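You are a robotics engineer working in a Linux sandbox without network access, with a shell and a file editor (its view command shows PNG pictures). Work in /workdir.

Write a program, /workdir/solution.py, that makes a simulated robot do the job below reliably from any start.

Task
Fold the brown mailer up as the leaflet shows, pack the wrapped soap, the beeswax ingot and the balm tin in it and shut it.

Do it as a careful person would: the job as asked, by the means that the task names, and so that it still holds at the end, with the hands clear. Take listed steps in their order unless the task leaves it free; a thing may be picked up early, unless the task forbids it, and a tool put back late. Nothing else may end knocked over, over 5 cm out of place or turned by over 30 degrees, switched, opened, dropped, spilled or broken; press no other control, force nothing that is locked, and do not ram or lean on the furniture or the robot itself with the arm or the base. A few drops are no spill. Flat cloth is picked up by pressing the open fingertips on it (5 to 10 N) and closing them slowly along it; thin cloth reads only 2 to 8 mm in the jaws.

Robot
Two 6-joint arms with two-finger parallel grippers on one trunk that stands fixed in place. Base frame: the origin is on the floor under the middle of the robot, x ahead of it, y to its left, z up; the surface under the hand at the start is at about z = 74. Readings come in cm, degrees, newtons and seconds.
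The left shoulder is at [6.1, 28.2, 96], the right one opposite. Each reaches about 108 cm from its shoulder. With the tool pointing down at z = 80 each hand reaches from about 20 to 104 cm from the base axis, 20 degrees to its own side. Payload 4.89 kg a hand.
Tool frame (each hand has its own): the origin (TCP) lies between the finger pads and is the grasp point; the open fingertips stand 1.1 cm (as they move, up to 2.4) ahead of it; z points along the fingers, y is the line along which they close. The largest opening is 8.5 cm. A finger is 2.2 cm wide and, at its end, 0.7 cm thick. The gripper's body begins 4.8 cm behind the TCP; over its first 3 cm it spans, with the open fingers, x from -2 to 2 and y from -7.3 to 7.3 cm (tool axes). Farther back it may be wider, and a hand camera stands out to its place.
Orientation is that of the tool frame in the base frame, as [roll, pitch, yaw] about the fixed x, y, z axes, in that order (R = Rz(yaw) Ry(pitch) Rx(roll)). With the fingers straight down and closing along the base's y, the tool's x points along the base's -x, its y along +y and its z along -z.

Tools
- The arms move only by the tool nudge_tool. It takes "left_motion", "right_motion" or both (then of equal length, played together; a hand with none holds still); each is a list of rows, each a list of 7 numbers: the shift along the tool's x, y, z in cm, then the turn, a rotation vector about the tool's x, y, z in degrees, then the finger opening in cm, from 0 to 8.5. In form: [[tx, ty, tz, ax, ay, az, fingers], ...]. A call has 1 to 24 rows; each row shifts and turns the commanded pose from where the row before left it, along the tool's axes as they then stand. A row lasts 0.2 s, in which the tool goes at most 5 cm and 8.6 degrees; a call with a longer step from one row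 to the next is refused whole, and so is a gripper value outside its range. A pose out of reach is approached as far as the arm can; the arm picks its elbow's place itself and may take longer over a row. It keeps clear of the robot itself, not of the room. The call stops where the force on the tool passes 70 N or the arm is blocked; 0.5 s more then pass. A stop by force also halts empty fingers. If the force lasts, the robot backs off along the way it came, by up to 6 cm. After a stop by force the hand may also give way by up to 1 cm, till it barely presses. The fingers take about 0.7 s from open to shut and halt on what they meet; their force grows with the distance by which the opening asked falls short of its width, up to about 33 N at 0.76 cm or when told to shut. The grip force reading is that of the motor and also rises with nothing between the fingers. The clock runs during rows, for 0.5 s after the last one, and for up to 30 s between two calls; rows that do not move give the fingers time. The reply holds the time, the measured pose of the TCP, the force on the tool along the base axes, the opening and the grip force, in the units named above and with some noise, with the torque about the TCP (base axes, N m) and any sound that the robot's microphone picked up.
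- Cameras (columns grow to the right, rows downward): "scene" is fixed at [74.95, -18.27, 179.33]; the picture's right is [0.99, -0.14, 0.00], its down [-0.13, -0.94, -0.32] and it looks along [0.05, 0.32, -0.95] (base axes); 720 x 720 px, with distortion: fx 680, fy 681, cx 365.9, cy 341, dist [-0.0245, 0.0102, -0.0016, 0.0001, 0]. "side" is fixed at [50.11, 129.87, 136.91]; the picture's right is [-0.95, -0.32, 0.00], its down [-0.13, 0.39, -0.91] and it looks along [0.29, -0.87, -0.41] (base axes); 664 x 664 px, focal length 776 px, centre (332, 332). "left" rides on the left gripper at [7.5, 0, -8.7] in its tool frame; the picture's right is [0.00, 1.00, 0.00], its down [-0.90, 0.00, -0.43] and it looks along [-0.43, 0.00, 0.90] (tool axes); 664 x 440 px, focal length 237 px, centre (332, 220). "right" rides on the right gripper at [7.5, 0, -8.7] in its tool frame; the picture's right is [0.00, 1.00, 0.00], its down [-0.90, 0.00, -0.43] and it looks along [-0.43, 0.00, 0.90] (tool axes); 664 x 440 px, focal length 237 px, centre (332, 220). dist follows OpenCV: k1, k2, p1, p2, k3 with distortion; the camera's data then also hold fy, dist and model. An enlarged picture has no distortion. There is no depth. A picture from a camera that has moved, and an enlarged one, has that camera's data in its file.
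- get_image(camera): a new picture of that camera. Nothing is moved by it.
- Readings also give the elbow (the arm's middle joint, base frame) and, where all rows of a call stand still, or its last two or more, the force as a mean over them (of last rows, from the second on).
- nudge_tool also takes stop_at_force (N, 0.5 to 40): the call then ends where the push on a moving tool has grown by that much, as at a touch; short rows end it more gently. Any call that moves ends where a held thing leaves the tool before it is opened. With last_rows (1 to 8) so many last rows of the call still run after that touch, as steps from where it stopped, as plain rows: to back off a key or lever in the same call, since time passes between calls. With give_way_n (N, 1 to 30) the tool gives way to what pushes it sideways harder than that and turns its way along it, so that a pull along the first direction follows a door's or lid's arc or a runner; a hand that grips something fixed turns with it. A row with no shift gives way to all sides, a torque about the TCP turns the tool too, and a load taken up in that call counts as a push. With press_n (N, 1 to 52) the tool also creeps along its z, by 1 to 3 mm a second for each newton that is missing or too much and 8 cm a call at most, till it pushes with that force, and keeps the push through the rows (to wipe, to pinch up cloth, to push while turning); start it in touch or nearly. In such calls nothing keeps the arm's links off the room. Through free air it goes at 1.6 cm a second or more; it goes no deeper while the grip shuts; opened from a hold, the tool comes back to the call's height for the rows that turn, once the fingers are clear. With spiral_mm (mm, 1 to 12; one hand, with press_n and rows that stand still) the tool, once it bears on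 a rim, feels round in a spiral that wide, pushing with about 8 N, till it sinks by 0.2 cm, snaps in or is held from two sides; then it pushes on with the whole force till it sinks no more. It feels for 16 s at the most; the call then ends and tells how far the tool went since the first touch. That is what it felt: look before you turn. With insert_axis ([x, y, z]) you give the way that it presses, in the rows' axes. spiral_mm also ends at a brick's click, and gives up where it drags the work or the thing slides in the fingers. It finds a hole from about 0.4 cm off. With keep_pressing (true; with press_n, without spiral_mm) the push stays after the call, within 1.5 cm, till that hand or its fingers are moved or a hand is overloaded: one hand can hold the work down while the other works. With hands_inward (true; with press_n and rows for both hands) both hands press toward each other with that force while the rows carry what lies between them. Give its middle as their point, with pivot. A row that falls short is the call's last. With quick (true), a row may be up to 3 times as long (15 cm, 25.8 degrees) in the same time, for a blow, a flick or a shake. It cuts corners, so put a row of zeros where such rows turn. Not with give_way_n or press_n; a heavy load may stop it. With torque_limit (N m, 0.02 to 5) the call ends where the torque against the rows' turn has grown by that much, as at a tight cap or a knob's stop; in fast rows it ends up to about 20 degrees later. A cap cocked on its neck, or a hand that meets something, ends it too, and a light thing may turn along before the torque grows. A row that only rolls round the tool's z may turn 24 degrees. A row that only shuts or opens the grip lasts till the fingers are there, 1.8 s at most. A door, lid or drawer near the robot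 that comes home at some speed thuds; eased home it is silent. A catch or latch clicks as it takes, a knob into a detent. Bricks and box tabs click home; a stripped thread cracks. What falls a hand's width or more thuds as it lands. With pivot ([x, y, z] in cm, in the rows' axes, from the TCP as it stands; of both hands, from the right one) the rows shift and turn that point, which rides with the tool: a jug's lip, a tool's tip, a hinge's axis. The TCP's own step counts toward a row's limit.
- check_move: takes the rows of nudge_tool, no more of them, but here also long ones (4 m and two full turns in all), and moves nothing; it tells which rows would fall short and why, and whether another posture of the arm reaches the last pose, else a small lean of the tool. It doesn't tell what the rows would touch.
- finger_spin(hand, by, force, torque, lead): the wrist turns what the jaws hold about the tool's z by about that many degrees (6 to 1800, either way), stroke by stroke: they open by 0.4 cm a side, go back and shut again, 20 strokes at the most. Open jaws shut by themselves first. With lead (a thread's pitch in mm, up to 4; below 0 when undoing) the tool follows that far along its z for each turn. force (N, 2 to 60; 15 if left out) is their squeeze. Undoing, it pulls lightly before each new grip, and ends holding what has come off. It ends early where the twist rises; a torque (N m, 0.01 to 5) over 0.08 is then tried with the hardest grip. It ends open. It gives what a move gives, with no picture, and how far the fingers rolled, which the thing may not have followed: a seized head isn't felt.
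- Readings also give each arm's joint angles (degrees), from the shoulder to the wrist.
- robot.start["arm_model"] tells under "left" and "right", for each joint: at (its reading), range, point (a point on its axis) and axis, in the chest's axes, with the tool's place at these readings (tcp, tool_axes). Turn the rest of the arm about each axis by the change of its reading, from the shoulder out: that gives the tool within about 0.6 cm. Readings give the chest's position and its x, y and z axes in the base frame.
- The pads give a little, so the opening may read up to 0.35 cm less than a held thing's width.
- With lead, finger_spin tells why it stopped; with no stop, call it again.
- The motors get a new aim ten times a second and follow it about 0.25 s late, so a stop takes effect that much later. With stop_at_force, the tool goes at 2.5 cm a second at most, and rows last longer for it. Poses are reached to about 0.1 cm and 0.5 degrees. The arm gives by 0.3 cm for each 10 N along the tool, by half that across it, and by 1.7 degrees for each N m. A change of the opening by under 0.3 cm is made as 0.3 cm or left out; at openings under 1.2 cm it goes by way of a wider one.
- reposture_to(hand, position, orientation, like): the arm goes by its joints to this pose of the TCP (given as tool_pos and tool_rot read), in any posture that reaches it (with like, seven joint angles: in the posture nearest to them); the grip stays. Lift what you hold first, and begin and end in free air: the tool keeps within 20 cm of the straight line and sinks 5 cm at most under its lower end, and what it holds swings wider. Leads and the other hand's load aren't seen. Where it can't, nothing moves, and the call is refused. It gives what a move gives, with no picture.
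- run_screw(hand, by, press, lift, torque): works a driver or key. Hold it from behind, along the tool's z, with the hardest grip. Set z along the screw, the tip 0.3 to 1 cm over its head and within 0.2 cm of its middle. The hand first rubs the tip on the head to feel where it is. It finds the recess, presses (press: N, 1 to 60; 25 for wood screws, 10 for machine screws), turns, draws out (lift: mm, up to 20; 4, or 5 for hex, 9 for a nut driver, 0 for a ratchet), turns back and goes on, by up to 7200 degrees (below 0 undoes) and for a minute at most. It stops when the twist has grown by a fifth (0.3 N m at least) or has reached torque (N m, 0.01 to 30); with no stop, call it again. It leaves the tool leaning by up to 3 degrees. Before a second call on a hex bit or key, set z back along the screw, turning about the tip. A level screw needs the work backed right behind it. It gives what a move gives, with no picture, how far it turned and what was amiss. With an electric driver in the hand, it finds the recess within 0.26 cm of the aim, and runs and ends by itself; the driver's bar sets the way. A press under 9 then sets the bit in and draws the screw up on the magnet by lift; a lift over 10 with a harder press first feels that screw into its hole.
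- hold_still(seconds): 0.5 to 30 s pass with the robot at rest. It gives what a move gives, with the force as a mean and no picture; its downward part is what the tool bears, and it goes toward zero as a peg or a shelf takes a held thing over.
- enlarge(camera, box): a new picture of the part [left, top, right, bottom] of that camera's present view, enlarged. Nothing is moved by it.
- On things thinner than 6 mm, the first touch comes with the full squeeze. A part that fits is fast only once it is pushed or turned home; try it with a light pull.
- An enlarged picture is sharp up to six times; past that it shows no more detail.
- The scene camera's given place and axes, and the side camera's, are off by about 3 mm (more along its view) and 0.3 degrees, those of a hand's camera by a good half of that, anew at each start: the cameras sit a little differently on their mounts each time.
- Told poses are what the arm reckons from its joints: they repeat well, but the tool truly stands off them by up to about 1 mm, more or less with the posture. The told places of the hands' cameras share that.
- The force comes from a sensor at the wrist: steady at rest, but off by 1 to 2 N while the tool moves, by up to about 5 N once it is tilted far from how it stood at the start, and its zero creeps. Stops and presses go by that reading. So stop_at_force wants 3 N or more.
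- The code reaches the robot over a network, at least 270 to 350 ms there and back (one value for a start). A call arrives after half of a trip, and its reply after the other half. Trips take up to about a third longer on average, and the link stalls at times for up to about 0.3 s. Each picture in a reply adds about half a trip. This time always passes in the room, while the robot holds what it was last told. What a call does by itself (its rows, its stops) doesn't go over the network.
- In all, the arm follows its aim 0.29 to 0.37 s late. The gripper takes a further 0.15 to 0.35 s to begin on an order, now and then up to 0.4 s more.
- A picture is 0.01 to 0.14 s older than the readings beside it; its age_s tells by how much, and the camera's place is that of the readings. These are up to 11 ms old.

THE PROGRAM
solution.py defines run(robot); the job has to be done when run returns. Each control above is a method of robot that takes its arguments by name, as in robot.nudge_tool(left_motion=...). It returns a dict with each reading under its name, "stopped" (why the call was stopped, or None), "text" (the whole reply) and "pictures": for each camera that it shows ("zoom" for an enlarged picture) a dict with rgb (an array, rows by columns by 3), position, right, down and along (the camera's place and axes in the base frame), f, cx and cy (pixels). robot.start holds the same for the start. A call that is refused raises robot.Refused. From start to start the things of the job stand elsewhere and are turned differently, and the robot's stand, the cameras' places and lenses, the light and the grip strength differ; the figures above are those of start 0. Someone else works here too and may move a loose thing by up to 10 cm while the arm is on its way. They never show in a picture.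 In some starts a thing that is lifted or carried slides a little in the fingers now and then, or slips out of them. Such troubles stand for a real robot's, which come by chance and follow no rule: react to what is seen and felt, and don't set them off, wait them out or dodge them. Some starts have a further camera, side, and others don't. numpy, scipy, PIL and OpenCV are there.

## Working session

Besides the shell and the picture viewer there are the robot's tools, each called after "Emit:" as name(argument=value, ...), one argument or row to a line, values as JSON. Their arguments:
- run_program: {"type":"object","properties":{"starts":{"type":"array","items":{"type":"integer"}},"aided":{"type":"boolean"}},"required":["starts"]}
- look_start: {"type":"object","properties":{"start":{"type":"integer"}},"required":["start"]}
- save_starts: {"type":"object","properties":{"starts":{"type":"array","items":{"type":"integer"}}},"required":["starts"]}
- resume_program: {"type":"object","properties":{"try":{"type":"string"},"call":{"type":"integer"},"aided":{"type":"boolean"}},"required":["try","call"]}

Start 0 reads:
clock: 0.0
left_tool_pos: [61.43, 29.15, 98.76]
left_tool_rot: [180.0, -0.1, 180.0]
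left_contact_force: [0.0, 0.0, 0.0]
left_ft_torque: [0.0, 0.0, 0.0]
left_finger_gap: 8.52
left_gripper_force: 0.1
left_joint angles: [-0.6, 12.2, 0.0, 99.7, 111.7, 90.0, -0.5]
left_elbow: [14.98, 41.4, 137.5]
right_tool_pos: [70.72, -26.32, 100.24]
right_tool_rot: [180.0, 0.1, -179.9]
right_contact_force: [0.0, 0.0, 0.0]
right_ft_torque: [0.0, 0.0, 0.0]
right_finger_gap: 8.52
right_gripper_force: 0.1
right_joint angles: [2.0, 24.2, 0.0, 81.1, 105.4, 90.0, 1.9]
right_elbow: [23.39, -40.7, 134.79]
chest position: [-0.01, 0.01, 96.01]
chest axes: [[1.0, 0.0, 0.0], [0.0, 1.0, 0.0], [0.0, 0.0, 1.0]]
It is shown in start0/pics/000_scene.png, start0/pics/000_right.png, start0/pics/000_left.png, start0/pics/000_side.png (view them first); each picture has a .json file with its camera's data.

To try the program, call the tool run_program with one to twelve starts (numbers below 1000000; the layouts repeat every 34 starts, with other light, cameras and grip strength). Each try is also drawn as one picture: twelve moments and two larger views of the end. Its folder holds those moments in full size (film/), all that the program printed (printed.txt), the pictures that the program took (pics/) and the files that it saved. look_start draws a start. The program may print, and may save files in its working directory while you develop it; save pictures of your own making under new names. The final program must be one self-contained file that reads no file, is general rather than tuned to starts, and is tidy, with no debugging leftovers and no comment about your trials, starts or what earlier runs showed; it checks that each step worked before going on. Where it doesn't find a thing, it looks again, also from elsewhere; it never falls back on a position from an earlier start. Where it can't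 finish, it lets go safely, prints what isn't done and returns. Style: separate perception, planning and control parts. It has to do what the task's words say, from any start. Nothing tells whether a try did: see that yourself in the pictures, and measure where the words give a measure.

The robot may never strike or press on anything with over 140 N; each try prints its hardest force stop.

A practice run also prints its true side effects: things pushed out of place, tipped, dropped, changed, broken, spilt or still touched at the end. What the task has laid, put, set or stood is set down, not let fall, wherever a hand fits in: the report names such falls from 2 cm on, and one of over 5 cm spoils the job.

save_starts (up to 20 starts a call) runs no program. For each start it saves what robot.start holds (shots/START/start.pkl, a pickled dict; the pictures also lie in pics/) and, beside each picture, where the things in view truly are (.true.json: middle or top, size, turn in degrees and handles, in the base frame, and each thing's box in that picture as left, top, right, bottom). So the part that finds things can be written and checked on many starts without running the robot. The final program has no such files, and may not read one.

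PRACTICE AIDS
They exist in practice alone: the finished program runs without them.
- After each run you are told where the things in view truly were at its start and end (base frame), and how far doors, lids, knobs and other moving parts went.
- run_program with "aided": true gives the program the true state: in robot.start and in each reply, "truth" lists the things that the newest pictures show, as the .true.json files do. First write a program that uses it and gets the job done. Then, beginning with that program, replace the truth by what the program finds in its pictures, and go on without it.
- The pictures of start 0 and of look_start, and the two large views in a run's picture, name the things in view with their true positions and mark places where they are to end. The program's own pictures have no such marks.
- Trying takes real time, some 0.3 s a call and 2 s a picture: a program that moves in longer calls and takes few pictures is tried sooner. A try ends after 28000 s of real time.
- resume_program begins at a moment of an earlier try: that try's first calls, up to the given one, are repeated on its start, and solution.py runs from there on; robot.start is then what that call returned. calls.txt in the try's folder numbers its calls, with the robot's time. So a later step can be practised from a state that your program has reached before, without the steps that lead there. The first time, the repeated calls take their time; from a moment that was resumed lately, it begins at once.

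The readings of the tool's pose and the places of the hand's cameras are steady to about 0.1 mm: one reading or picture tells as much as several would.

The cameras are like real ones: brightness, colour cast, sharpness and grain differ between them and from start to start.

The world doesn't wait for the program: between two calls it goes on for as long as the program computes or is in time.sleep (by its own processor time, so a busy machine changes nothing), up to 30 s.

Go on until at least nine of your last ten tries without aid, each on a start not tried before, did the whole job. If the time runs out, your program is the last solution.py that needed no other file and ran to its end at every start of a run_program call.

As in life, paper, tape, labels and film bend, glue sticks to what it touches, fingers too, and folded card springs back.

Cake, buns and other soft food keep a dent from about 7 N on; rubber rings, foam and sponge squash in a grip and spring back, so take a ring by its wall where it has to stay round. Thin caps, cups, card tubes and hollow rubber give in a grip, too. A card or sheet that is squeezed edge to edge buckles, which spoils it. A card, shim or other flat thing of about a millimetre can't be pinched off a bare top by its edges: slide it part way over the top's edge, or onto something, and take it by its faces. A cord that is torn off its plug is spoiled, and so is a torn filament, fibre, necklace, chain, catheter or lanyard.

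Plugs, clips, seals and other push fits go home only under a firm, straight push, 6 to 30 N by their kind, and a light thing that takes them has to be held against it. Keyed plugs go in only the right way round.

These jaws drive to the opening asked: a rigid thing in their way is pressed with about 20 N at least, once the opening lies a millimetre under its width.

```bash
cd /workdir; ls -laR . | head -60; for f in start0/pics/*.json; do echo $f; cat $f; echo; done; nproc; free -g; python3 --version
```

```text
.:
total 16
drwxr-xr-x  4 agent agent 4096 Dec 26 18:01 .
drwxr-xr-x 22 root  root  4096 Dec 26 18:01 ..
drwxr-xr-x  2 agent agent 4096 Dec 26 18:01 pics
drwxr-xr-x  3 agent agent 4096 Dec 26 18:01 start0

./pics:
total 8
drwxr-xr-x 2 agent agent 4096 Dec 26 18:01 .
drwxr-xr-x 4 agent agent 4096 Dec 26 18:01 ..

./start0:
total 12
drwxr-xr-x 3 agent agent 4096 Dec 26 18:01 .
drwxr-xr-x 4 agent agent 4096 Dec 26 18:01 ..
drwxr-xr-x 2 agent agent 4096 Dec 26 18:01 pics

./start0/pics:
total 2216
drwxr-xr-x 2 agent agent   4096 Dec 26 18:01 .
drwxr-xr-x 3 agent agent   4096 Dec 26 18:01 ..
-rw-r--r-- 1 agent agent    192 Jan  1  1970 000_left.json
-rw-r--r-- 1 agent agent 451196 Jan  1  1970 000_left.png
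-rw-r--r-- 1 agent agent    194 Jan  1  1970 000_right.json
-rw-r--r-- 1 agent agent 382268 Jan  1  1970 000_right.png
-rw-r--r-- 1 agent agent    274 Jan  1  1970 000_scene.json
-rw-r--r-- 1 agent agent 669621 Jan  1  1970 000_scene.png
-rw-r--r-- 1 agent agent    197 Jan  1  1970 000_side.json
-rw-r--r-- 1 agent agent 731843 Jan  1  1970 000_side.png
start0/pics/000_left.json
{"position": [53.95, 29.12, 107.54], "right": [-0.0013, 1.0, 0.0001], "down": [0.9033, 0.0012, 0.4291], "along": [0.4291, 0.0007, -0.9033], "f": 236.6, "cx": 332.0, "cy": 220.0, "age_s": 0.09}
start0/pics/000_right.json
{"position": [63.23, -26.32, 108.9], "right": [-0.0021, 1.0, -0.0007], "down": [0.9022, 0.0021, 0.4313], "along": [0.4313, 0.0003, -0.9022], "f": 236.6, "cx": 332.0, "cy": 220.0, "age_s": 0.091}
start0/pics/000_scene.json
{"position": [74.95, -18.27, 179.33], "right": [0.9899, -0.1419, 0.0], "down": [-0.1343, -0.9367, -0.3234], "along": [0.0459, 0.3201, -0.9463], "f": 680.0, "cx": 365.9, "cy": 341.0, "fy": 681.0, "dist": [-0.0245, 0.0102, -0.0016, 0.0001, 0], "model": "radial", "age_s": 0.1}
start0/pics/000_side.json
{"position": [50.11, 129.87, 136.91], "right": [-0.9483, -0.3174, 0.0], "down": [-0.1298, 0.3878, -0.9125], "along": [0.2896, -0.8654, -0.409], "f": 776.2, "cx": 332.0, "cy": 332.0, "age_s": 0.089}
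2
               total        used        free      shared  buff/cache   available
Mem:               3           0           3           0           0           3
Swap:              0           0           0
Python 3.13.15
```

View /workdir/start0/pics/000_scene.png

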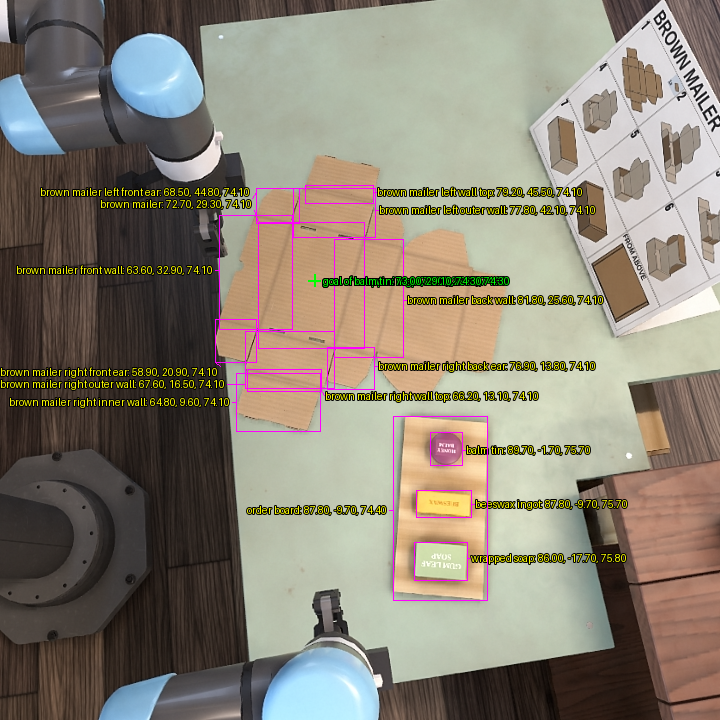

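View /workdir/start0/pics/000_right.png

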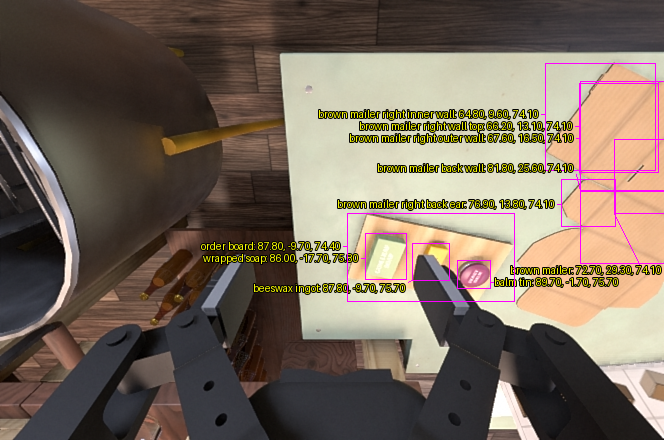

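View /workdir/start0/pics/000_left.png

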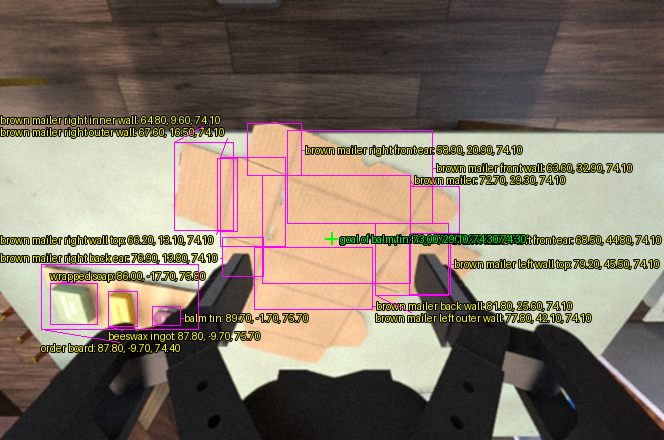

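View /workdir/start0/pics/000_side.png

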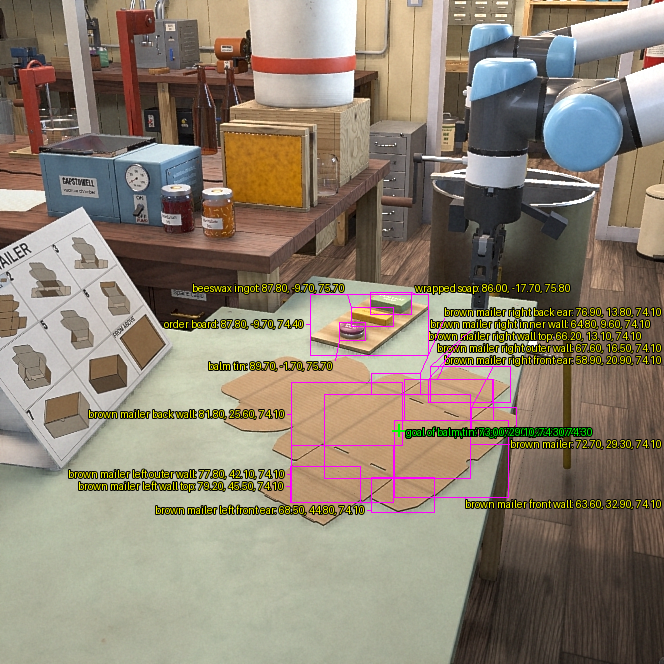

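Emit:
save_starts(
  starts=[0,1,2,3,4,5,6,7,8,9,10,11,12,13,14,15,16,17,18,19],
)

```text
shots/0: start.pkl, pics/000_scene.true.json, pics/000_right.true.json, pics/000_left.true.json, pics/000_side.true.json
shots/1: start.pkl, pics/000_scene.true.json, pics/000_right.true.json, pics/000_left.true.json, pics/000_side.true.json
shots/2: start.pkl, pics/000_scene.true.json, pics/000_right.true.json, pics/000_left.true.json, pics/000_side.true.json
shots/3: start.pkl, pics/000_scene.true.json, pics/000_right.true.json, pics/000_left.true.json, pics/000_side.true.json
shots/4: start.pkl, pics/000_scene.true.json, pics/000_right.true.json, pics/000_left.true.json, pics/000_side.true.json
shots/5: start.pkl, pics/000_scene.true.json, pics/000_right.true.json, pics/000_left.true.json, pics/000_side.true.json
shots/6: start.pkl, pics/000_scene.true.json, pics/000_right.true.json, pics/000_left.true.json, pics/000_side.true.json
shots/7: start.pkl, pics/000_scene.true.json, pics/000_right.true.json, pics/000_left.true.json, pics/000_side.true.json
shots/8: start.pkl, pics/000_scene.true.json, pics/000_right.true.json, pics/000_left.true.json, pics/000_side.true.json
shots/9: start.pkl, pics/000_scene.true.json, pics/000_right.true.json, pics/000_left.true.json, pics/000_side.true.json
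shots/10: start.pkl, pics/000_scene.true.json, pics/000_right.true.json, pics/000_left.true.json, pics/000_side.true.json
shots/11: start.pkl, pics/000_scene.true.json, pics/000_right.true.json, pics/000_left.true.json, pics/000_side.true.json
shots/12: start.pkl, pics/000_scene.true.json, pics/000_right.true.json, pics/000_left.true.json, pics/000_side.true.json
shots/13: start.pkl, pics/000_scene.true.json, pics/000_right.true.json, pics/000_left.true.json, pics/000_side.true.json
shots/14: start.pkl, pics/000_scene.true.json, pics/000_right.true.json, pics/000_left.true.json, pics/000_side.true.json
shots/15: start.pkl, pics/000_scene.true.json, pics/000_right.true.json, pics/000_left.true.json, pics/000_side.true.json
shots/16: start.pkl, pics/000_scene.true.json, pics/000_right.true.json, pics/000_left.true.json, pics/000_side.true.json
shots/17: start.pkl, pics/000_scene.true.json, pics/000_right.true.json, pics/000_left.true.json, pics/000_side.true.json
shots/18: start.pkl, pics/000_scene.true.json, pics/000_right.true.json, pics/000_left.true.json, pics/000_side.true.json
shots/19: start.pkl, pics/000_scene.true.json, pics/000_right.true.json, pics/000_left.true.json, pics/000_side.true.json
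```

Emit:
save_starts(
  starts=[20,21,22,23,24,25,26,27,28,29,30,31,32,33],
)

```text
shots/20: start.pkl, pics/000_scene.true.json, pics/000_right.true.json, pics/000_left.true.json, pics/000_side.true.json
shots/21: start.pkl, pics/000_scene.true.json, pics/000_right.true.json, pics/000_left.true.json, pics/000_side.true.json
shots/22: start.pkl, pics/000_scene.true.json, pics/000_right.true.json, pics/000_left.true.json, pics/000_side.true.json
shots/23: start.pkl, pics/000_scene.true.json, pics/000_right.true.json, pics/000_left.true.json, pics/000_side.true.json
shots/24: start.pkl, pics/000_scene.true.json, pics/000_right.true.json, pics/000_left.true.json, pics/000_side.true.json
shots/25: start.pkl, pics/000_scene.true.json, pics/000_right.true.json, pics/000_left.true.json, pics/000_side.true.json
shots/26: start.pkl, pics/000_scene.true.json, pics/000_right.true.json, pics/000_left.true.json, pics/000_side.true.json
shots/27: start.pkl, pics/000_scene.true.json, pics/000_right.true.json, pics/000_left.true.json, pics/000_side.true.json
shots/28: start.pkl, pics/000_scene.true.json, pics/000_right.true.json, pics/000_left.true.json, pics/000_side.true.json
shots/29: start.pkl, pics/000_scene.true.json, pics/000_right.true.json, pics/000_left.true.json, pics/000_side.true.json
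shots/30: start.pkl, pics/000_scene.true.json, pics/000_right.true.json, pics/000_left.true.json, pics/000_side.true.json
shots/31: start.pkl, pics/000_scene.true.json, pics/000_right.true.json, pics/000_left.true.json, pics/000_side.true.json
shots/32: start.pkl, pics/000_scene.true.json, pics/000_right.true.json, pics/000_left.true.json, pics/000_side.true.json
shots/33: start.pkl, pics/000_scene.true.json, pics/000_right.true.json, pics/000_left.true.json, pics/000_side.true.json
```

```bash
cd /workdir; ls -la shots/0 shots/0/pics; cat shots/0/pics/000_scene.true.json; echo; python3 -c "
import pickle
d=pickle.load(open('shots/0/start.pkl','rb'))
for k,v in d.items():
    if k=='pictures':
        for c,p in v.items(): print(c,{a:(b if a!='rgb' else b.shape) for a,b in p.items()})
    else: print(k,':',v)
"; pip list 2>/dev/null
```

```text
shots/0:
total 4540
drwxr-xr-x  3 agent agent    4096 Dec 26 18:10 .
drwxr-xr-x 36 agent agent    4096 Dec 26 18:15 ..
drwxr-xr-x  2 agent agent    4096 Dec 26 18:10 pics
-rw-r--r--  1 agent agent 4635979 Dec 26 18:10 start.pkl

shots/0/pics:
total 2216
drwxr-xr-x 2 agent agent   4096 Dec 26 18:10 .
drwxr-xr-x 3 agent agent   4096 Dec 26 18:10 ..
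-rw-r--r-- 1 agent agent    192 Jan  1  1970 000_left.json
-rw-r--r-- 1 agent agent 450499 Jan  1  1970 000_left.png
-rw-r--r-- 1 agent agent   3197 Jan  1  1970 000_left.true.json
-rw-r--r-- 1 agent agent    194 Jan  1  1970 000_right.json
-rw-r--r-- 1 agent agent 379376 Jan  1  1970 000_right.png
-rw-r--r-- 1 agent agent   3052 Jan  1  1970 000_right.true.json
-rw-r--r-- 1 agent agent    274 Jan  1  1970 000_scene.json
-rw-r--r-- 1 agent agent 662230 Jan  1  1970 000_scene.png
-rw-r--r-- 1 agent agent   3200 Jan  1  1970 000_scene.true.json
-rw-r--r-- 1 agent agent    197 Jan  1  1970 000_side.json
-rw-r--r-- 1 agent agent 733103 Jan  1  1970 000_side.png
-rw-r--r-- 1 agent agent   3200 Jan  1  1970 000_side.true.json
{"time_s": 0.0, "things": [{"name": "brown mailer", "centre": [72.7, 29.3, 74.1], "size": [20.6, 12.8, 0.3], "yaw": -112.0, "tilt": 0, "foot_top_z": [74.0, 74.3], "box": [258, 222, 364, 348]}, {"name": "wrapped soap", "centre": [86.0, -17.7, 75.8], "size": [7.4, 4.8, 1.9], "yaw": 167.0, "tilt": 0, "foot_top_z": [74.9, 76.8], "box": [414, 542, 467, 580]}, {"name": "brown mailer inside", "top": [73.0, 29.1, 74.3], "size": [16.2, 10.1], "yaw": -112.0}, {"name": "beeswax ingot", "centre": [87.8, -9.7, 75.7], "size": [8.0, 3.2, 1.6], "yaw": 167.0, "tilt": 0, "foot_top_z": [74.9, 76.5], "box": [416, 490, 471, 517]}, {"name": "balm tin", "centre": [89.7, -1.7, 75.7], "size": [5.0, 5.0, 1.7], "yaw": 167.0, "tilt": 0, "foot_top_z": [74.9, 76.6], "box": [430, 432, 462, 465]}, {"name": "brown mailer front wall", "centre": [63.6, 32.9, 74.1], "moves": "turns", "axis": [0.37, 0.93, 0.0], "pivot": [66.7, 31.7, 74.1], "now": 0.0, "shut_open": [90.0, 0.0], "box": [219, 215, 292, 329]}, {"name": "brown mailer right front ear", "centre": [58.9, 20.9, 74.1], "handles": [[58.4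, 18.6, 74.1]], "moves": "turns", "axis": [-0.93, 0.37, 0.0], "pivot": [59.8, 23.7, 74.1], "now": -0.0, "shut_open": [90.0, 0.0], "box": [215, 319, 256, 362]}, {"name": "brown mailer right outer wall", "centre": [67.6, 16.5, 74.1], "moves": "turns", "axis": [-0.93, 0.37, 0.0], "pivot": [68.8, 19.7, 74.1], "now": 0.0, "shut_open": [90.0, 0.0], "box": [245, 331, 334, 388]}, {"name": "brown mailer right wall top", "centre": [66.2, 13.1, 74.1], "moves": "turns", "axis": [-0.93, 0.37, 0.0], "pivot": [66.3, 13.4, 74.1], "now": 0.0, "shut_open": [90.0, 0.0], "box": [247, 369, 321, 391]}, {"name": "brown mailer left front ear", "centre": [68.5, 44.8, 74.1], "handles": [[69.7, 46.8, 74.1]], "moves": "turns", "axis": [0.93, -0.37, 0.0], "pivot": [67.2, 42.2, 74.1], "now": -0.0, "shut_open": [90.0, 0.0], "box": [256, 188, 299, 223]}, {"name": "brown mailer right inner wall", "centre": [64.8, 9.6, 74.1], "handles": [[63.8, 7.3, 74.1]], "moves": "turns", "axis": [-0.93, 0.37, 0.0], "pivot": [66.0, 12.8, 74.1], "now": 0.0, "shut_open": [90.0, 0.0], "box": [236, 373, 320, 431]}, {"name": "brown mailer back wall", "centre": [81.8, 25.6, 74.1], "moves": "turns", "axis": [-0.37, -0.93, 0.0], "pivot": [78.6, 26.9, 74.1], "now": -0.0, "shut_open": [90.0, 0.0], "box": [334, 239, 403, 357]}, {"name": "brown mailer left outer wall", "centre": [77.8, 42.1, 74.1], "moves": "turns", "axis": [0.93, -0.37, 0.0], "pivot": [76.5, 38.9, 74.1], "now": 0.0, "shut_open": [90.0, 0.0], "box": [293, 188, 375, 237]}, {"name": "brown mailer right back ear", "centre": [76.9, 13.8, 74.1], "handles": [[75.6, 11.7, 74.1]], "moves": "turns", "axis": [-0.93, 0.37, 0.0], "pivot": [78.1, 16.4, 74.1], "now": 0.0, "shut_open": [90.0, 0.0], "box": [327, 347, 374, 389]}, {"name": "brown mailer left wall top", "centre": [79.2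, 45.5, 74.1], "moves": "turns", "axis": [0.93, -0.37, 0.0], "pivot": [79.0, 45.2, 74.1], "now": 0.0, "shut_open": [90.0, 0.0], "box": [305, 185, 373, 203]}, {"name": "order board", "centre": [87.8, -9.7, 74.4], "size": [13.0, 26.0, 0.9], "yaw": 167.0, "tilt": 0, "foot_top_z": [74.0, 74.9], "box": [393, 416, 487, 600]}]}
stopped : None
text : clock: 0.0
left_tool_pos: [61.43, 29.15, 98.76]
left_tool_rot: [180.0, -0.1, 180.0]
left_contact_force: [0.0, 0.0, 0.0]
left_ft_torque: [0.0, 0.0, 0.0]
left_finger_gap: 8.52
left_gripper_force: 0.1
left_joint angles: [-0.6, 12.2, 0.0, 99.7, 111.7, 90.0, -0.5]
left_elbow: [14.98, 41.4, 137.5]
right_tool_pos: [70.72, -26.32, 100.24]
right_tool_rot: [180.0, 0.1, -179.9]
right_contact_force: [0.0, 0.0, 0.0]
right_ft_torque: [0.0, 0.0, 0.0]
right_finger_gap: 8.52
right_gripper_force: 0.1
right_joint angles: [2.0, 24.2, 0.0, 81.1, 105.4, 90.0, 1.9]
right_elbow: [23.39, -40.7, 134.79]
chest position: [-0.01, 0.01, 96.01]
chest axes: [[1.0, 0.0, 0.0], [0.0, 1.0, 0.0], [0.0, 0.0, 1.0]]
clock : 0.0
left_tool_pos : [61.43, 29.15, 98.76]
left_tool_rot : [180.0, -0.1, 180.0]
left_contact_force : [0.0, 0.0, 0.0]
left_ft_torque : [0.0, 0.0, 0.0]
left_finger_gap : 8.52
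left_gripper_force : 0.1
left_joint angles : [-0.6, 12.2, 0.0, 99.7, 111.7, 90.0, -0.5]
left_elbow : [14.98, 41.4, 137.5]
right_tool_pos : [70.72, -26.32, 100.24]
right_tool_rot : [180.0, 0.1, -179.9]
right_contact_force : [0.0, 0.0, 0.0]
right_ft_torque : [0.0, 0.0, 0.0]
right_finger_gap : 8.52
right_gripper_force : 0.1
right_joint angles : [2.0, 24.2, 0.0, 81.1, 105.4, 90.0, 1.9]
right_elbow : [23.39, -40.7, 134.79]
chest position : [-0.01, 0.01, 96.01]
chest axes : [[1.0, 0.0, 0.0], [0.0, 1.0, 0.0], [0.0, 0.0, 1.0]]
scene {'position': array([ 74.95, -18.27, 179.33]), 'right': array([ 0.9899, -0.1419,  0.    ]), 'down': array([-0.1343, -0.9367, -0.3234]), 'along': array([ 0.0459,  0.3201, -0.9463]), 'f': 680.0, 'cx': 365.9, 'cy': 341.0, 'fy': 681.0, 'dist': array([-0.0245,  0.0102, -0.0016,  0.0001,  0.    ]), 'model': 'radial', 'age_s': 0.1, 'rgb': (720, 720, 3)}
right {'position': array([ 63.23, -26.32, 108.9 ]), 'right': array([-2.1e-03,  1.0e+00, -7.0e-04]), 'down': array([0.9022, 0.0021, 0.4313]), 'along': array([ 4.313e-01,  3.000e-04, -9.022e-01]), 'f': 236.6, 'cx': 332.0, 'cy': 220.0, 'age_s': 0.091, 'rgb': (440, 664, 3)}
left {'position': array([ 53.95,  29.12, 107.54]), 'right': array([-1.3e-03,  1.0e+00,  1.0e-04]), 'down': array([0.9033, 0.0012, 0.4291]), 'along': array([ 4.291e-01,  7.000e-04, -9.033e-01]), 'f': 236.6, 'cx': 332.0, 'cy': 220.0, 'age_s': 0.09, 'rgb': (440, 664, 3)}
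side {'position': array([ 50.11, 129.87, 136.91]), 'right': array([-0.9483, -0.3174,  0.    ]), 'down': array([-0.1298,  0.3878, -0.9125]), 'along': array([ 0.2896, -0.8654, -0.409 ]), 'f': 776.2, 'cx': 332.0, 'cy': 332.0, 'age_s': 0.089, 'rgb': (664, 664, 3)}
arm_model : {'left': {'at': [-0.57, 12.15, 0.0, 99.66, 111.73, 90.02, -0.53], 'range': [[-170.0, 170.0], [-95.0, 112.0], [0.0, 0.0], [2.0, 164.0], [-66.0, 273.0], [-170.0, 170.0], [-175.0, 175.0]], 'point': [[6.0, 42.0, 0.0], [6.14, 28.2, 0.0], [6.14, 28.2, 0.0], [14.95, 41.39, 41.55], [51.35, 41.75, 26.98], [51.47, 29.05, 26.98], [61.46, 29.15, 16.97]], 'axis': [[0.0, 0.0, -1.0], [-0.0099, 1.0, 0.0], [0.0, 0.0, 0.0], [-0.0099, 1.0, 0.0], [0.0099, -1.0, 0.0], [1.0, 0.0099, -0.0015], [0.0015, -0.0003, 1.0]], 'slides': [False, False, False, False, False, False, False], 'tcp': [61.44, 29.16, 2.76], 'tool_axes': [[-1.0, -0.0006, 0.0015], [-0.0006, 1.0, 0.0003], [-0.0015, 0.0003, -1.0]]}, 'right': {'at': [2.03, 24.18, 0.0, 81.13, 105.35, 90.03, 1.94], 'range': [[-170.0, 170.0], [-95.0, 112.0], [0.0, 0.0], [2.0, 164.0], [-66.0, 273.0], [-170.0, 170.0], [-175.0, 175.0]], 'point': [[6.0, -42.0, 0.0], [5.51, -28.21, 0.0], [5.51, -28.21, 0.0], [23.37, -40.68, 38.77], [61.16, -39.34, 28.43], [60.71, -26.65, 28.43], [70.71, -26.3, 18.44]], 'axis': [[0.0, 0.0, 1.0], [-0.0354, 0.9994, 0.0], [0.0, 0.0, 0.0], [-0.0354, 0.9994, 0.0], [0.0354, -0.9994, 0.0], [-0.9994, -0.0354, -0.0009], [0.0009, -0.0005, -1.0]], 'slides': [False, False, False, False, False, False, False], 'tcp': [70.72, -26.31, 4.23], 'tool_axes': [[-1.0, -0.0017, -0.0009], [-0.0017, 1.0, -0.0005], [0.0009, -0.0005, -1.0]]}}
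```

```bash
cd /workdir; python3 -c "
import json,glob,pickle
for s in range(34):
    t=json.load(open(f'shots/{s}/pics/000_scene.true.json'))['things']
    d=pickle.load(open(f'shots/{s}/start.pkl','rb'))
    T={x['name']:x for x in t}
    o=f'{s:2d} '
    for n in ['brown mailer','brown mailer inside','wrapped soap','beeswax ingot','balm tin','order board']:
        x=T.get(n)
        if x: o+=f\"| {x.get('centre',x.get('top'))} {x['size']} {x['yaw']} \"
    print(o)
    print('    ',[n for n in T if not n.startswith('brown mailer')], list(d['pictures']), d['left_tool_pos'],d['right_tool_pos'],d['chest position'], d['pictures']['scene']['position'])
"
python3 -c "
from PIL import Image
for k in range(3):
    W=Image.new('RGB',(4*480,3*480))
    for i in range(12):
        s=k*12+i
        if s>33: break
        W.paste(Image.open(f'/workdir/shots/{s}/pics/000_scene.png').resize((480,480)),((i%4)*480,(i//4)*480))
    W.save(f'/workdir/pics/m{k}.png')
"
```

```text
 0 | [72.7, 29.3, 74.1] [20.6, 12.8, 0.3] -112.0 | [73.0, 29.1, 74.3] [16.2, 10.1] -112.0 | [86.0, -17.7, 75.8] [7.4, 4.8, 1.9] 167.0 | [87.8, -9.7, 75.7] [8.0, 3.2, 1.6] 167.0 | [89.7, -1.7, 75.7] [5.0, 5.0, 1.7] 167.0 | [87.8, -9.7, 74.4] [13.0, 26.0, 0.9] 167.0 
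     ['wrapped soap', 'beeswax ingot', 'balm tin', 'order board'] ['scene', 'right', 'left', 'side'] [61.43, 29.15, 98.76] [70.72, -26.32, 100.24] [-0.01, 0.01, 96.01] [ 74.95 -18.27 179.33]
 1 | [73.3, 18.3, 74.1] [20.6, 12.8, 0.3] -74.0 | [73.7, 18.4, 74.3] [16.2, 10.1] -74.0 | [95.2, -14.3, 75.8] [7.4, 4.8, 1.9] -48.0 | [89.2, -19.8, 75.7] [8.0, 3.2, 1.6] -48.0 | [83.1, -25.3, 75.7] [5.0, 5.0, 1.7] -48.0 | [89.2, -19.8, 74.4] [13.0, 26.0, 0.9] -48.0 
     ['wrapped soap', 'beeswax ingot', 'balm tin', 'order board'] ['scene', 'right', 'left', 'side'] [51.6, 21.9, 104.26] [58.22, -21.64, 99.74] [0.01, 0.0, 96.0] [ 85.45 -24.95 179.12]
 2 | [71.0, 26.8, 74.1] [20.6, 12.8, 0.3] -59.0 | [71.3, 27.0, 74.3] [16.2, 10.1] -59.0 | [92.6, -10.6, 75.8] [7.4, 4.8, 1.9] -86.0 | [84.4, -11.1, 75.7] [8.0, 3.2, 1.6] -86.0 | [76.2, -11.6, 75.7] [5.0, 5.0, 1.7] -86.0 | [84.4, -11.1, 74.4] [13.0, 26.0, 0.9] -86.0 
     ['wrapped soap', 'beeswax ingot', 'balm tin', 'order board'] ['scene', 'right', 'left', 'side'] [48.53, 28.03, 107.83] [68.39, -27.69, 106.17] [0.01, 0.0, 95.99] [ 67.68 -20.69 178.99]
 3 | [74.1, 25.7, 74.1] [20.6, 12.8, 0.3] -57.0 | [74.4, 25.9, 74.3] [16.2, 10.1] -57.0 | [88.7, -3.8, 75.8] [7.4, 4.8, 1.9] -3.0 | [88.3, -12.0, 75.7] [8.0, 3.2, 1.6] -3.0 | [87.8, -20.2, 75.7] [5.0, 5.0, 1.7] -3.0 
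     ['wrapped soap', 'beeswax ingot', 'balm tin'] ['scene', 'right', 'left', 'side'] [71.04, 32.56, 98.26] [63.54, -22.54, 99.71] [-0.01, -0.0, 95.98] [ 53.39  -5.38 178.24]
 4 | [69.6, 21.6, 74.1] [20.6, 12.8, 0.3] -71.0 | [69.9, 21.8, 74.3] [16.2, 10.1] -71.0 | [66.6, -9.8, 75.8] [7.4, 4.8, 1.9] 77.0 | [74.6, -11.6, 75.7] [8.0, 3.2, 1.6] 77.0 | [82.6, -13.4, 75.7] [5.0, 5.0, 1.7] 77.0 | [74.6, -11.6, 74.4] [13.0, 26.0, 0.9] 77.0 
     ['wrapped soap', 'beeswax ingot', 'balm tin', 'order board'] ['scene', 'right', 'left', 'side'] [67.32, 28.63, 107.8] [67.88, -29.11, 103.0] [0.01, 0.0, 96.02] [ 63.45 -21.34 187.23]
 5 | [75.2, 28.6, 74.1] [20.6, 12.8, 0.3] -84.0 | [75.6, 28.6, 74.3] [16.2, 10.1] -84.0 | [81.5, -13.9, 75.8] [7.4, 4.8, 1.9] -75.0 | [73.6, -16.0, 75.7] [8.0, 3.2, 1.6] -75.0 | [65.7, -18.1, 75.7] [5.0, 5.0, 1.7] -75.0 | [73.6, -16.0, 74.4] [13.0, 26.0, 0.9] -75.0 
     ['wrapped soap', 'beeswax ingot', 'balm tin', 'order board'] ['scene', 'right', 'left', 'side'] [70.69, 35.18, 101.0] [57.36, -18.78, 102.7] [-0.01, 0.01, 95.99] [ 71.65  19.89 186.87]
 6 | [71.6, 25.6, 74.1] [20.6, 12.8, 0.3] -77.0 | [71.9, 25.7, 74.3] [16.2, 10.1] -77.0 | [75.5, -27.6, 75.8] [7.4, 4.8, 1.9] 130.0 | [81.7, -22.4, 75.7] [8.0, 3.2, 1.6] 130.0 | [88.0, -17.1, 75.7] [5.0, 5.0, 1.7] 130.0 | [81.7, -22.4, 74.4] [13.0, 26.0, 0.9] 130.0 
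     ['wrapped soap', 'beeswax ingot', 'balm tin', 'order board'] ['scene', 'right', 'left', 'side'] [57.74, 24.9, 104.9] [64.58, -31.03, 104.16] [0.02, 0.01, 96.0] [ 71.16  -8.81 185.47]
 7 | [78.8, 28.8, 74.1] [20.6, 12.8, 0.3] -161.0 | [79.0, 28.4, 74.3] [16.2, 10.1] -161.0 | [77.1, -26.0, 75.8] [7.4, 4.8, 1.9] -150.0 | [73.0, -18.9, 75.7] [8.0, 3.2, 1.6] -150.0 | [68.9, -11.8, 75.7] [5.0, 5.0, 1.7] -150.0 | [73.0, -18.9, 74.4] [13.0, 26.0, 0.9] -150.0 
     ['wrapped soap', 'beeswax ingot', 'balm tin', 'order board'] ['scene', 'right', 'left', 'side'] [67.1, 31.38, 97.84] [69.34, -25.54, 100.82] [-0.0, 0.01, 96.0] [ 68.26  13.16 183.  ]
 8 | [76.7, 17.2, 74.1] [20.6, 12.8, 0.3] -127.0 | [77.0, 16.9, 74.3] [16.2, 10.1] -127.0 | [74.6, -11.1, 75.8] [7.4, 4.8, 1.9] 46.0 | [80.5, -16.8, 75.7] [8.0, 3.2, 1.6] 46.0 | [86.5, -22.5, 75.7] [5.0, 5.0, 1.7] 46.0 | [80.5, -16.8, 74.4] [13.0, 26.0, 0.9] 46.0 
     ['wrapped soap', 'beeswax ingot', 'balm tin', 'order board'] ['scene', 'right', 'left', 'side'] [49.89, 25.55, 105.06] [60.66, -25.33, 103.97] [-0.01, 0.0, 96.0] [ 60.87 -12.16 180.61]
 9 | [71.5, 24.1, 74.1] [20.6, 12.8, 0.3] -70.0 | [71.9, 24.3, 74.3] [16.2, 10.1] -70.0 | [79.5, -29.2, 75.8] [7.4, 4.8, 1.9] -159.0 | [76.5, -21.6, 75.7] [8.0, 3.2, 1.6] -159.0 | [73.5, -14.0, 75.7] [5.0, 5.0, 1.7] -159.0 
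     ['wrapped soap', 'beeswax ingot', 'balm tin'] ['scene', 'right', 'left', 'side'] [62.61, 27.51, 99.18] [54.88, -26.71, 104.52] [-0.01, -0.01, 96.01] [ 67.61  -6.74 183.13]
10 | [77.4, 29.8, 74.1] [20.6, 12.8, 0.3] -54.0 | [77.8, 30.0, 74.3] [16.2, 10.1] -54.0 | [68.8, -8.8, 75.8] [7.4, 4.8, 1.9] 89.0 | [77.0, -9.0, 75.7] [8.0, 3.2, 1.6] 89.0 | [85.2, -9.2, 75.7] [5.0, 5.0, 1.7] 89.0 | [77.0, -9.0, 74.4] [13.0, 26.0, 0.9] 89.0 
     ['wrapped soap', 'beeswax ingot', 'balm tin', 'order board'] ['scene', 'right', 'left', 'side'] [65.72, 46.75, 105.6] [55.16, -9.88, 105.87] [0.0, 0.0, 96.0] [ 74.2   27.05 184.67]
11 | [74.0, 28.7, 74.1] [20.6, 12.8, 0.3] -44.0 | [74.3, 29.0, 74.3] [16.2, 10.1] -44.0 | [82.0, -7.4, 75.8] [7.4, 4.8, 1.9] -67.0 | [74.5, -10.6, 75.7] [8.0, 3.2, 1.6] -67.0 | [67.0, -13.8, 75.7] [5.0, 5.0, 1.7] -67.0 | [74.5, -10.6, 74.4] [13.0, 26.0, 0.9] -67.0 
     ['wrapped soap', 'beeswax ingot', 'balm tin', 'order board'] ['scene', 'right', 'left', 'side'] [64.16, 41.16, 102.57] [57.95, -18.32, 106.93] [0.0, 0.03, 96.0] [ 45.38   2.78 178.57]
12 | [81.0, 28.4, 74.1] [20.6, 12.8, 0.3] -167.0 | [81.1, 28.0, 74.3] [16.2, 10.1] -167.0 | [83.0, -17.8, 75.8] [7.4, 4.8, 1.9] -119.0 | [75.8, -13.8, 75.7] [8.0, 3.2, 1.6] -119.0 | [68.7, -9.8, 75.7] [5.0, 5.0, 1.7] -119.0 | [75.8, -13.8, 74.4] [13.0, 26.0, 0.9] -119.0 
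     ['wrapped soap', 'beeswax ingot', 'balm tin', 'order board'] ['scene', 'right', 'left', 'side'] [60.44, 35.87, 102.37] [53.66, -16.08, 102.21] [0.0, -0.01, 96.02] [ 74.36  16.29 182.63]
13 | [74.6, 22.6, 74.1] [20.6, 12.8, 0.3] -96.0 | [75.0, 22.6, 74.3] [16.2, 10.1] -96.0 | [86.0, -2.4, 75.8] [7.4, 4.8, 1.9] -14.0 | [83.9, -10.3, 75.7] [8.0, 3.2, 1.6] -14.0 | [81.9, -18.3, 75.7] [5.0, 5.0, 1.7] -14.0 | [83.9, -10.3, 74.4] [13.0, 26.0, 0.9] -14.0 
     ['wrapped soap', 'beeswax ingot', 'balm tin', 'order board'] ['scene', 'right', 'left', 'side'] [60.39, 32.61, 107.93] [58.36, -18.05, 105.51] [0.0, -0.01, 95.99] [ 63.79   8.03 184.23]
14 | [78.0, 20.7, 74.1] [20.6, 12.8, 0.3] -68.0 | [78.4, 20.9, 74.3] [16.2, 10.1] -68.0 | [73.8, -24.7, 75.8] [7.4, 4.8, 1.9] 174.0 | [74.6, -16.5, 75.7] [8.0, 3.2, 1.6] 174.0 | [75.4, -8.3, 75.7] [5.0, 5.0, 1.7] 174.0 | [74.6, -16.5, 74.4] [13.0, 26.0, 0.9] 174.0 
     ['wrapped soap', 'beeswax ingot', 'balm tin', 'order board'] ['scene', 'right', 'left', 'side'] [50.82, 23.6, 107.53] [63.08, -18.6, 98.52] [0.01, 0.01, 96.01] [ 64.42  41.7  214.07]
15 | [71.7, 27.5, 74.1] [20.6, 12.8, 0.3] -73.0 | [72.1, 27.6, 74.3] [16.2, 10.1] -73.0 | [75.4, -19.5, 75.8] [7.4, 4.8, 1.9] -161.0 | [72.6, -11.8, 75.7] [8.0, 3.2, 1.6] -161.0 | [69.9, -4.0, 75.7] [5.0, 5.0, 1.7] -161.0 | [72.6, -11.8, 74.4] [13.0, 26.0, 0.9] -161.0 
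     ['wrapped soap', 'beeswax ingot', 'balm tin', 'order board'] ['scene', 'right', 'left', 'side'] [63.72, 29.77, 103.55] [68.95, -22.16, 98.1] [-0.01, 0.02, 96.0] [ 73.92  36.11 186.22]
16 | [71.0, 32.1, 74.1] [20.6, 12.8, 0.3] -101.0 | [71.4, 32.0, 74.3] [16.2, 10.1] -101.0 | [94.6, -7.0, 75.8] [7.4, 4.8, 1.9] -52.0 | [88.1, -12.0, 75.7] [8.0, 3.2, 1.6] -52.0 | [81.6, -17.0, 75.7] [5.0, 5.0, 1.7] -52.0 
     ['wrapped soap', 'beeswax ingot', 'balm tin'] ['scene', 'right', 'left', 'side'] [61.76, 30.94, 99.77] [53.83, -15.75, 104.61] [0.02, -0.01, 95.99] [ 75.23  37.11 182.12]
17 | [72.5, 20.2, 74.1] [20.6, 12.8, 0.3] -73.0 | [72.9, 20.4, 74.3] [16.2, 10.1] -73.0 | [77.5, -19.4, 75.8] [7.4, 4.8, 1.9] 81.0 | [85.6, -20.8, 75.7] [8.0, 3.2, 1.6] 81.0 | [93.7, -22.1, 75.7] [5.0, 5.0, 1.7] 81.0 | [85.6, -20.8, 74.4] [13.0, 26.0, 0.9] 81.0 
     ['wrapped soap', 'beeswax ingot', 'balm tin', 'order board'] ['scene', 'right', 'left', 'side'] [68.03, 32.25, 105.76] [65.13, -29.5, 106.57] [0.0, 0.01, 95.99] [ 49.6    1.66 181.01]
18 | [73.5, 24.5, 74.1] [20.6, 12.8, 0.3] -111.0 | [73.9, 24.4, 74.3] [16.2, 10.1] -111.0 | [70.7, -14.0, 75.8] [7.4, 4.8, 1.9] 4.0 | [71.3, -22.2, 75.7] [8.0, 3.2, 1.6] 4.0 | [71.9, -30.4, 75.7] [5.0, 5.0, 1.7] 4.0 | [71.3, -22.2, 74.4] [13.0, 26.0, 0.9] 4.0 
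     ['wrapped soap', 'beeswax ingot', 'balm tin', 'order board'] ['scene', 'right', 'left', 'side'] [53.15, 28.69, 100.22] [66.37, -33.19, 101.17] [-0.01, -0.0, 96.0] [ 57.62   4.34 187.01]
19 | [73.8, 25.0, 74.1] [20.6, 12.8, 0.3] -42.0 | [74.1, 25.3, 74.3] [16.2, 10.1] -42.0 | [82.9, -1.7, 75.8] [7.4, 4.8, 1.9] -32.0 | [78.6, -8.6, 75.7] [8.0, 3.2, 1.6] -32.0 | [74.2, -15.6, 75.7] [5.0, 5.0, 1.7] -32.0 | [78.6, -8.6, 74.4] [13.0, 26.0, 0.9] -32.0 
     ['wrapped soap', 'beeswax ingot', 'balm tin', 'order board'] ['scene', 'right', 'left', 'side'] [65.91, 39.53, 102.31] [60.04, -18.36, 101.13] [-0.0, -0.01, 96.01] [ 60.32  -0.28 179.76]
20 | [71.4, 29.0, 74.1] [20.6, 12.8, 0.3] -103.0 | [71.8, 28.9, 74.3] [16.2, 10.1] -103.0 | [74.2, -4.2, 75.8] [7.4, 4.8, 1.9] 27.0 | [78.0, -11.5, 75.7] [8.0, 3.2, 1.6] 27.0 | [81.7, -18.8, 75.7] [5.0, 5.0, 1.7] 27.0 | [78.0, -11.5, 74.4] [13.0, 26.0, 0.9] 27.0 
     ['wrapped soap', 'beeswax ingot', 'balm tin', 'order board'] ['scene', 'right', 'left', 'side'] [55.36, 31.18, 98.56] [64.65, -13.98, 101.7] [-0.02, -0.01, 95.98] [ 58.62  26.95 179.09]
21 | [76.1, 22.8, 74.1] [20.6, 12.8, 0.3] -78.0 | [76.5, 22.9, 74.3] [16.2, 10.1] -78.0 | [92.6, -16.5, 75.8] [7.4, 4.8, 1.9] -87.0 | [84.5, -16.9, 75.7] [8.0, 3.2, 1.6] -87.0 | [76.3, -17.3, 75.7] [5.0, 5.0, 1.7] -87.0 | [84.5, -16.9, 74.4] [13.0, 26.0, 0.9] -87.0 
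     ['wrapped soap', 'beeswax ingot', 'balm tin', 'order board'] ['scene', 'right', 'left', 'side'] [57.76, 34.07, 107.27] [62.95, -28.89, 107.47] [0.01, -0.02, 96.0] [ 62.84  38.59 176.61]
22 | [72.8, 23.1, 74.1] [20.6, 12.8, 0.3] -62.0 | [73.1, 23.3, 74.3] [16.2, 10.1] -62.0 | [78.6, -23.9, 75.8] [7.4, 4.8, 1.9] -146.0 | [74.0, -17.1, 75.7] [8.0, 3.2, 1.6] -146.0 | [69.3, -10.3, 75.7] [5.0, 5.0, 1.7] -146.0 | [74.0, -17.1, 74.4] [13.0, 26.0, 0.9] -146.0 
     ['wrapped soap', 'beeswax ingot', 'balm tin', 'order board'] ['scene', 'right', 'left', 'side'] [58.99, 26.92, 102.94] [61.26, -24.92, 104.81] [0.01, 0.0, 96.01] [ 76.19 -10.13 182.33]
23 | [72.7, 31.6, 74.1] [20.6, 12.8, 0.3] -45.0 | [73.0, 31.9, 74.3] [16.2, 10.1] -45.0 | [85.8, -18.8, 75.8] [7.4, 4.8, 1.9] 178.0 | [86.0, -10.6, 75.7] [8.0, 3.2, 1.6] 178.0 | [86.2, -2.4, 75.7] [5.0, 5.0, 1.7] 178.0 
     ['wrapped soap', 'beeswax ingot', 'balm tin'] ['scene', 'right', 'left', 'side'] [65.43, 38.24, 107.76] [41.12, -57.01, 111.66] [0.0, 0.01, 96.0] [ 74.18 -18.11 210.26]
24 | [74.5, 23.8, 74.1] [20.6, 12.8, 0.3] -46.0 | [74.8, 24.1, 74.3] [16.2, 10.1] -46.0 | [77.2, -30.1, 75.8] [7.4, 4.8, 1.9] -163.0 | [74.7, -22.3, 75.7] [8.0, 3.2, 1.6] -163.0 | [72.3, -14.4, 75.7] [5.0, 5.0, 1.7] -163.0 | [74.7, -22.3, 74.4] [13.0, 26.0, 0.9] -163.0 
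     ['wrapped soap', 'beeswax ingot', 'balm tin', 'order board'] ['scene', 'right', 'left', 'side'] [62.72, 21.04, 100.88] [61.76, -30.39, 98.98] [-0.0, 0.0, 96.0] [ 64.46  24.29 188.53]
25 | [78.1, 24.3, 74.1] [20.6, 12.8, 0.3] -35.0 | [78.4, 24.6, 74.3] [16.2, 10.1] -35.0 | [77.9, -27.1, 75.8] [7.4, 4.8, 1.9] -167.0 | [76.1, -19.1, 75.7] [8.0, 3.2, 1.6] -167.0 | [74.2, -11.1, 75.7] [5.0, 5.0, 1.7] -167.0 | [76.1, -19.1, 74.4] [13.0, 26.0, 0.9] -167.0 
     ['wrapped soap', 'beeswax ingot', 'balm tin', 'order board'] ['scene', 'right', 'left', 'side'] [62.59, 24.34, 101.22] [56.71, -24.27, 103.96] [-0.01, 0.0, 96.0] [ 66.93  21.19 183.67]
26 | [77.5, 14.5, 74.1] [20.6, 12.8, 0.3] -47.0 | [77.8, 14.8, 74.3] [16.2, 10.1] -47.0 | [82.9, -19.5, 75.8] [7.4, 4.8, 1.9] -100.0 | [74.9, -18.1, 75.7] [8.0, 3.2, 1.6] -100.0 | [66.8, -16.7, 75.7] [5.0, 5.0, 1.7] -100.0 | [74.9, -18.1, 74.4] [13.0, 26.0, 0.9] -100.0 
     ['wrapped soap', 'beeswax ingot', 'balm tin', 'order board'] ['scene', 'right', 'left', 'side'] [64.19, 25.66, 106.68] [52.05, -20.94, 106.09] [0.01, -0.0, 96.01] [ 77.5   31.11 183.26]
27 | [76.2, 24.6, 74.1] [20.6, 12.8, 0.3] -64.0 | [76.5, 24.8, 74.3] [16.2, 10.1] -64.0 | [78.1, -14.2, 75.8] [7.4, 4.8, 1.9] 1.0 | [78.3, -22.4, 75.7] [8.0, 3.2, 1.6] 1.0 | [78.4, -30.6, 75.7] [5.0, 5.0, 1.7] 1.0 | [78.3, -22.4, 74.4] [13.0, 26.0, 0.9] 1.0 
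     ['wrapped soap', 'beeswax ingot', 'balm tin', 'order board'] ['scene', 'right', 'left', 'side'] [52.12, 20.57, 105.74] [57.44, -22.45, 99.9] [0.02, 0.02, 95.99] [ 71.72   8.78 186.41]
28 | [77.4, 27.0, 74.1] [20.6, 12.8, 0.3] -70.0 | [77.8, 27.2, 74.3] [16.2, 10.1] -70.0 | [72.3, -7.4, 75.8] [7.4, 4.8, 1.9] 97.0 | [80.4, -6.5, 75.7] [8.0, 3.2, 1.6] 97.0 | [88.6, -5.5, 75.7] [5.0, 5.0, 1.7] 97.0 | [80.4, -6.5, 74.4] [13.0, 26.0, 0.9] 97.0 
     ['wrapped soap', 'beeswax ingot', 'balm tin', 'order board'] ['scene', 'right', 'left', 'side'] [54.08, 35.12, 107.23] [70.14, -21.34, 97.51] [0.02, 0.02, 96.0] [ 66.53  40.   177.6 ]
29 | [75.8, 39.5, 74.1] [20.6, 12.8, 0.3] -141.0 | [76.0, 39.1, 74.3] [16.2, 10.1] -141.0 | [89.3, -0.4, 75.8] [7.4, 4.8, 1.9] -98.0 | [81.2, 0.7, 75.7] [8.0, 3.2, 1.6] -98.0 | [73.1, 1.9, 75.7] [5.0, 5.0, 1.7] -98.0 | [81.2, 0.7, 74.4] [13.0, 26.0, 0.9] -98.0 
     ['wrapped soap', 'beeswax ingot', 'balm tin', 'order board'] ['scene', 'right', 'left', 'side'] [65.71, 44.57, 108.34] [55.48, -7.85, 106.91] [0.0, 0.0, 96.0] [ 66.88  13.15 180.56]
30 | [77.8, 24.2, 74.1] [20.6, 12.8, 0.3] -77.0 | [78.2, 24.3, 74.3] [16.2, 10.1] -77.0 | [83.4, -10.7, 75.8] [7.4, 4.8, 1.9] 15.0 | [85.5, -18.7, 75.7] [8.0, 3.2, 1.6] 15.0 | [87.6, -26.6, 75.7] [5.0, 5.0, 1.7] 15.0 | [85.5, -18.7, 74.4] [13.0, 26.0, 0.9] 15.0 
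     ['wrapped soap', 'beeswax ingot', 'balm tin', 'order board'] ['scene', 'right', 'left', 'side'] [64.86, 28.67, 101.07] [56.29, -26.17, 99.2] [0.0, 0.01, 96.0] [ 79.17  37.54 180.74]
31 | [71.8, 25.0, 74.1] [20.6, 12.8, 0.3] -67.0 | [72.2, 25.1, 74.3] [16.2, 10.1] -67.0 | [73.1, -25.2, 75.8] [7.4, 4.8, 1.9] 178.0 | [73.4, -17.0, 75.7] [8.0, 3.2, 1.6] 178.0 | [73.6, -8.8, 75.7] [5.0, 5.0, 1.7] 178.0 | [73.4, -17.0, 74.4] [13.0, 26.0, 0.9] 178.0 
     ['wrapped soap', 'beeswax ingot', 'balm tin', 'order board'] ['scene', 'right', 'left', 'side'] [64.78, 27.75, 101.15] [57.19, -23.75, 104.9] [0.0, -0.0, 95.99] [ 59.82 -17.17 183.15]
32 | [72.3, 21.4, 74.1] [20.6, 12.8, 0.3] -74.0 | [72.6, 21.5, 74.3] [16.2, 10.1] -74.0 | [88.9, -21.8, 75.8] [7.4, 4.8, 1.9] -93.0 | [80.8, -21.5, 75.7] [8.0, 3.2, 1.6] -93.0 | [72.6, -21.1, 75.7] [5.0, 5.0, 1.7] -93.0 | [80.8, -21.5, 74.4] [13.0, 26.0, 0.9] -93.0 
     ['wrapped soap', 'beeswax ingot', 'balm tin', 'order board'] ['scene', 'right', 'left', 'side'] [54.66, 28.62, 108.14] [59.71, -21.43, 107.05] [0.0, -0.02, 96.0] [ 58.7  -11.47 179.  ]
33 | [73.3, 28.8, 74.1] [20.6, 12.8, 0.3] -97.0 | [73.7, 28.8, 74.3] [16.2, 10.1] -97.0 | [89.6, -13.8, 75.8] [7.4, 4.8, 1.9] -15.0 | [87.5, -21.7, 75.7] [8.0, 3.2, 1.6] -15.0 | [85.5, -29.7, 75.7] [5.0, 5.0, 1.7] -15.0 
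     ['wrapped soap', 'beeswax ingot', 'balm tin'] ['scene', 'right', 'left', 'side'] [66.36, 24.91, 100.41] [65.25, -26.89, 106.2] [0.0, -0.02, 96.0] [ 67.02  37.44 179.9 ]
```

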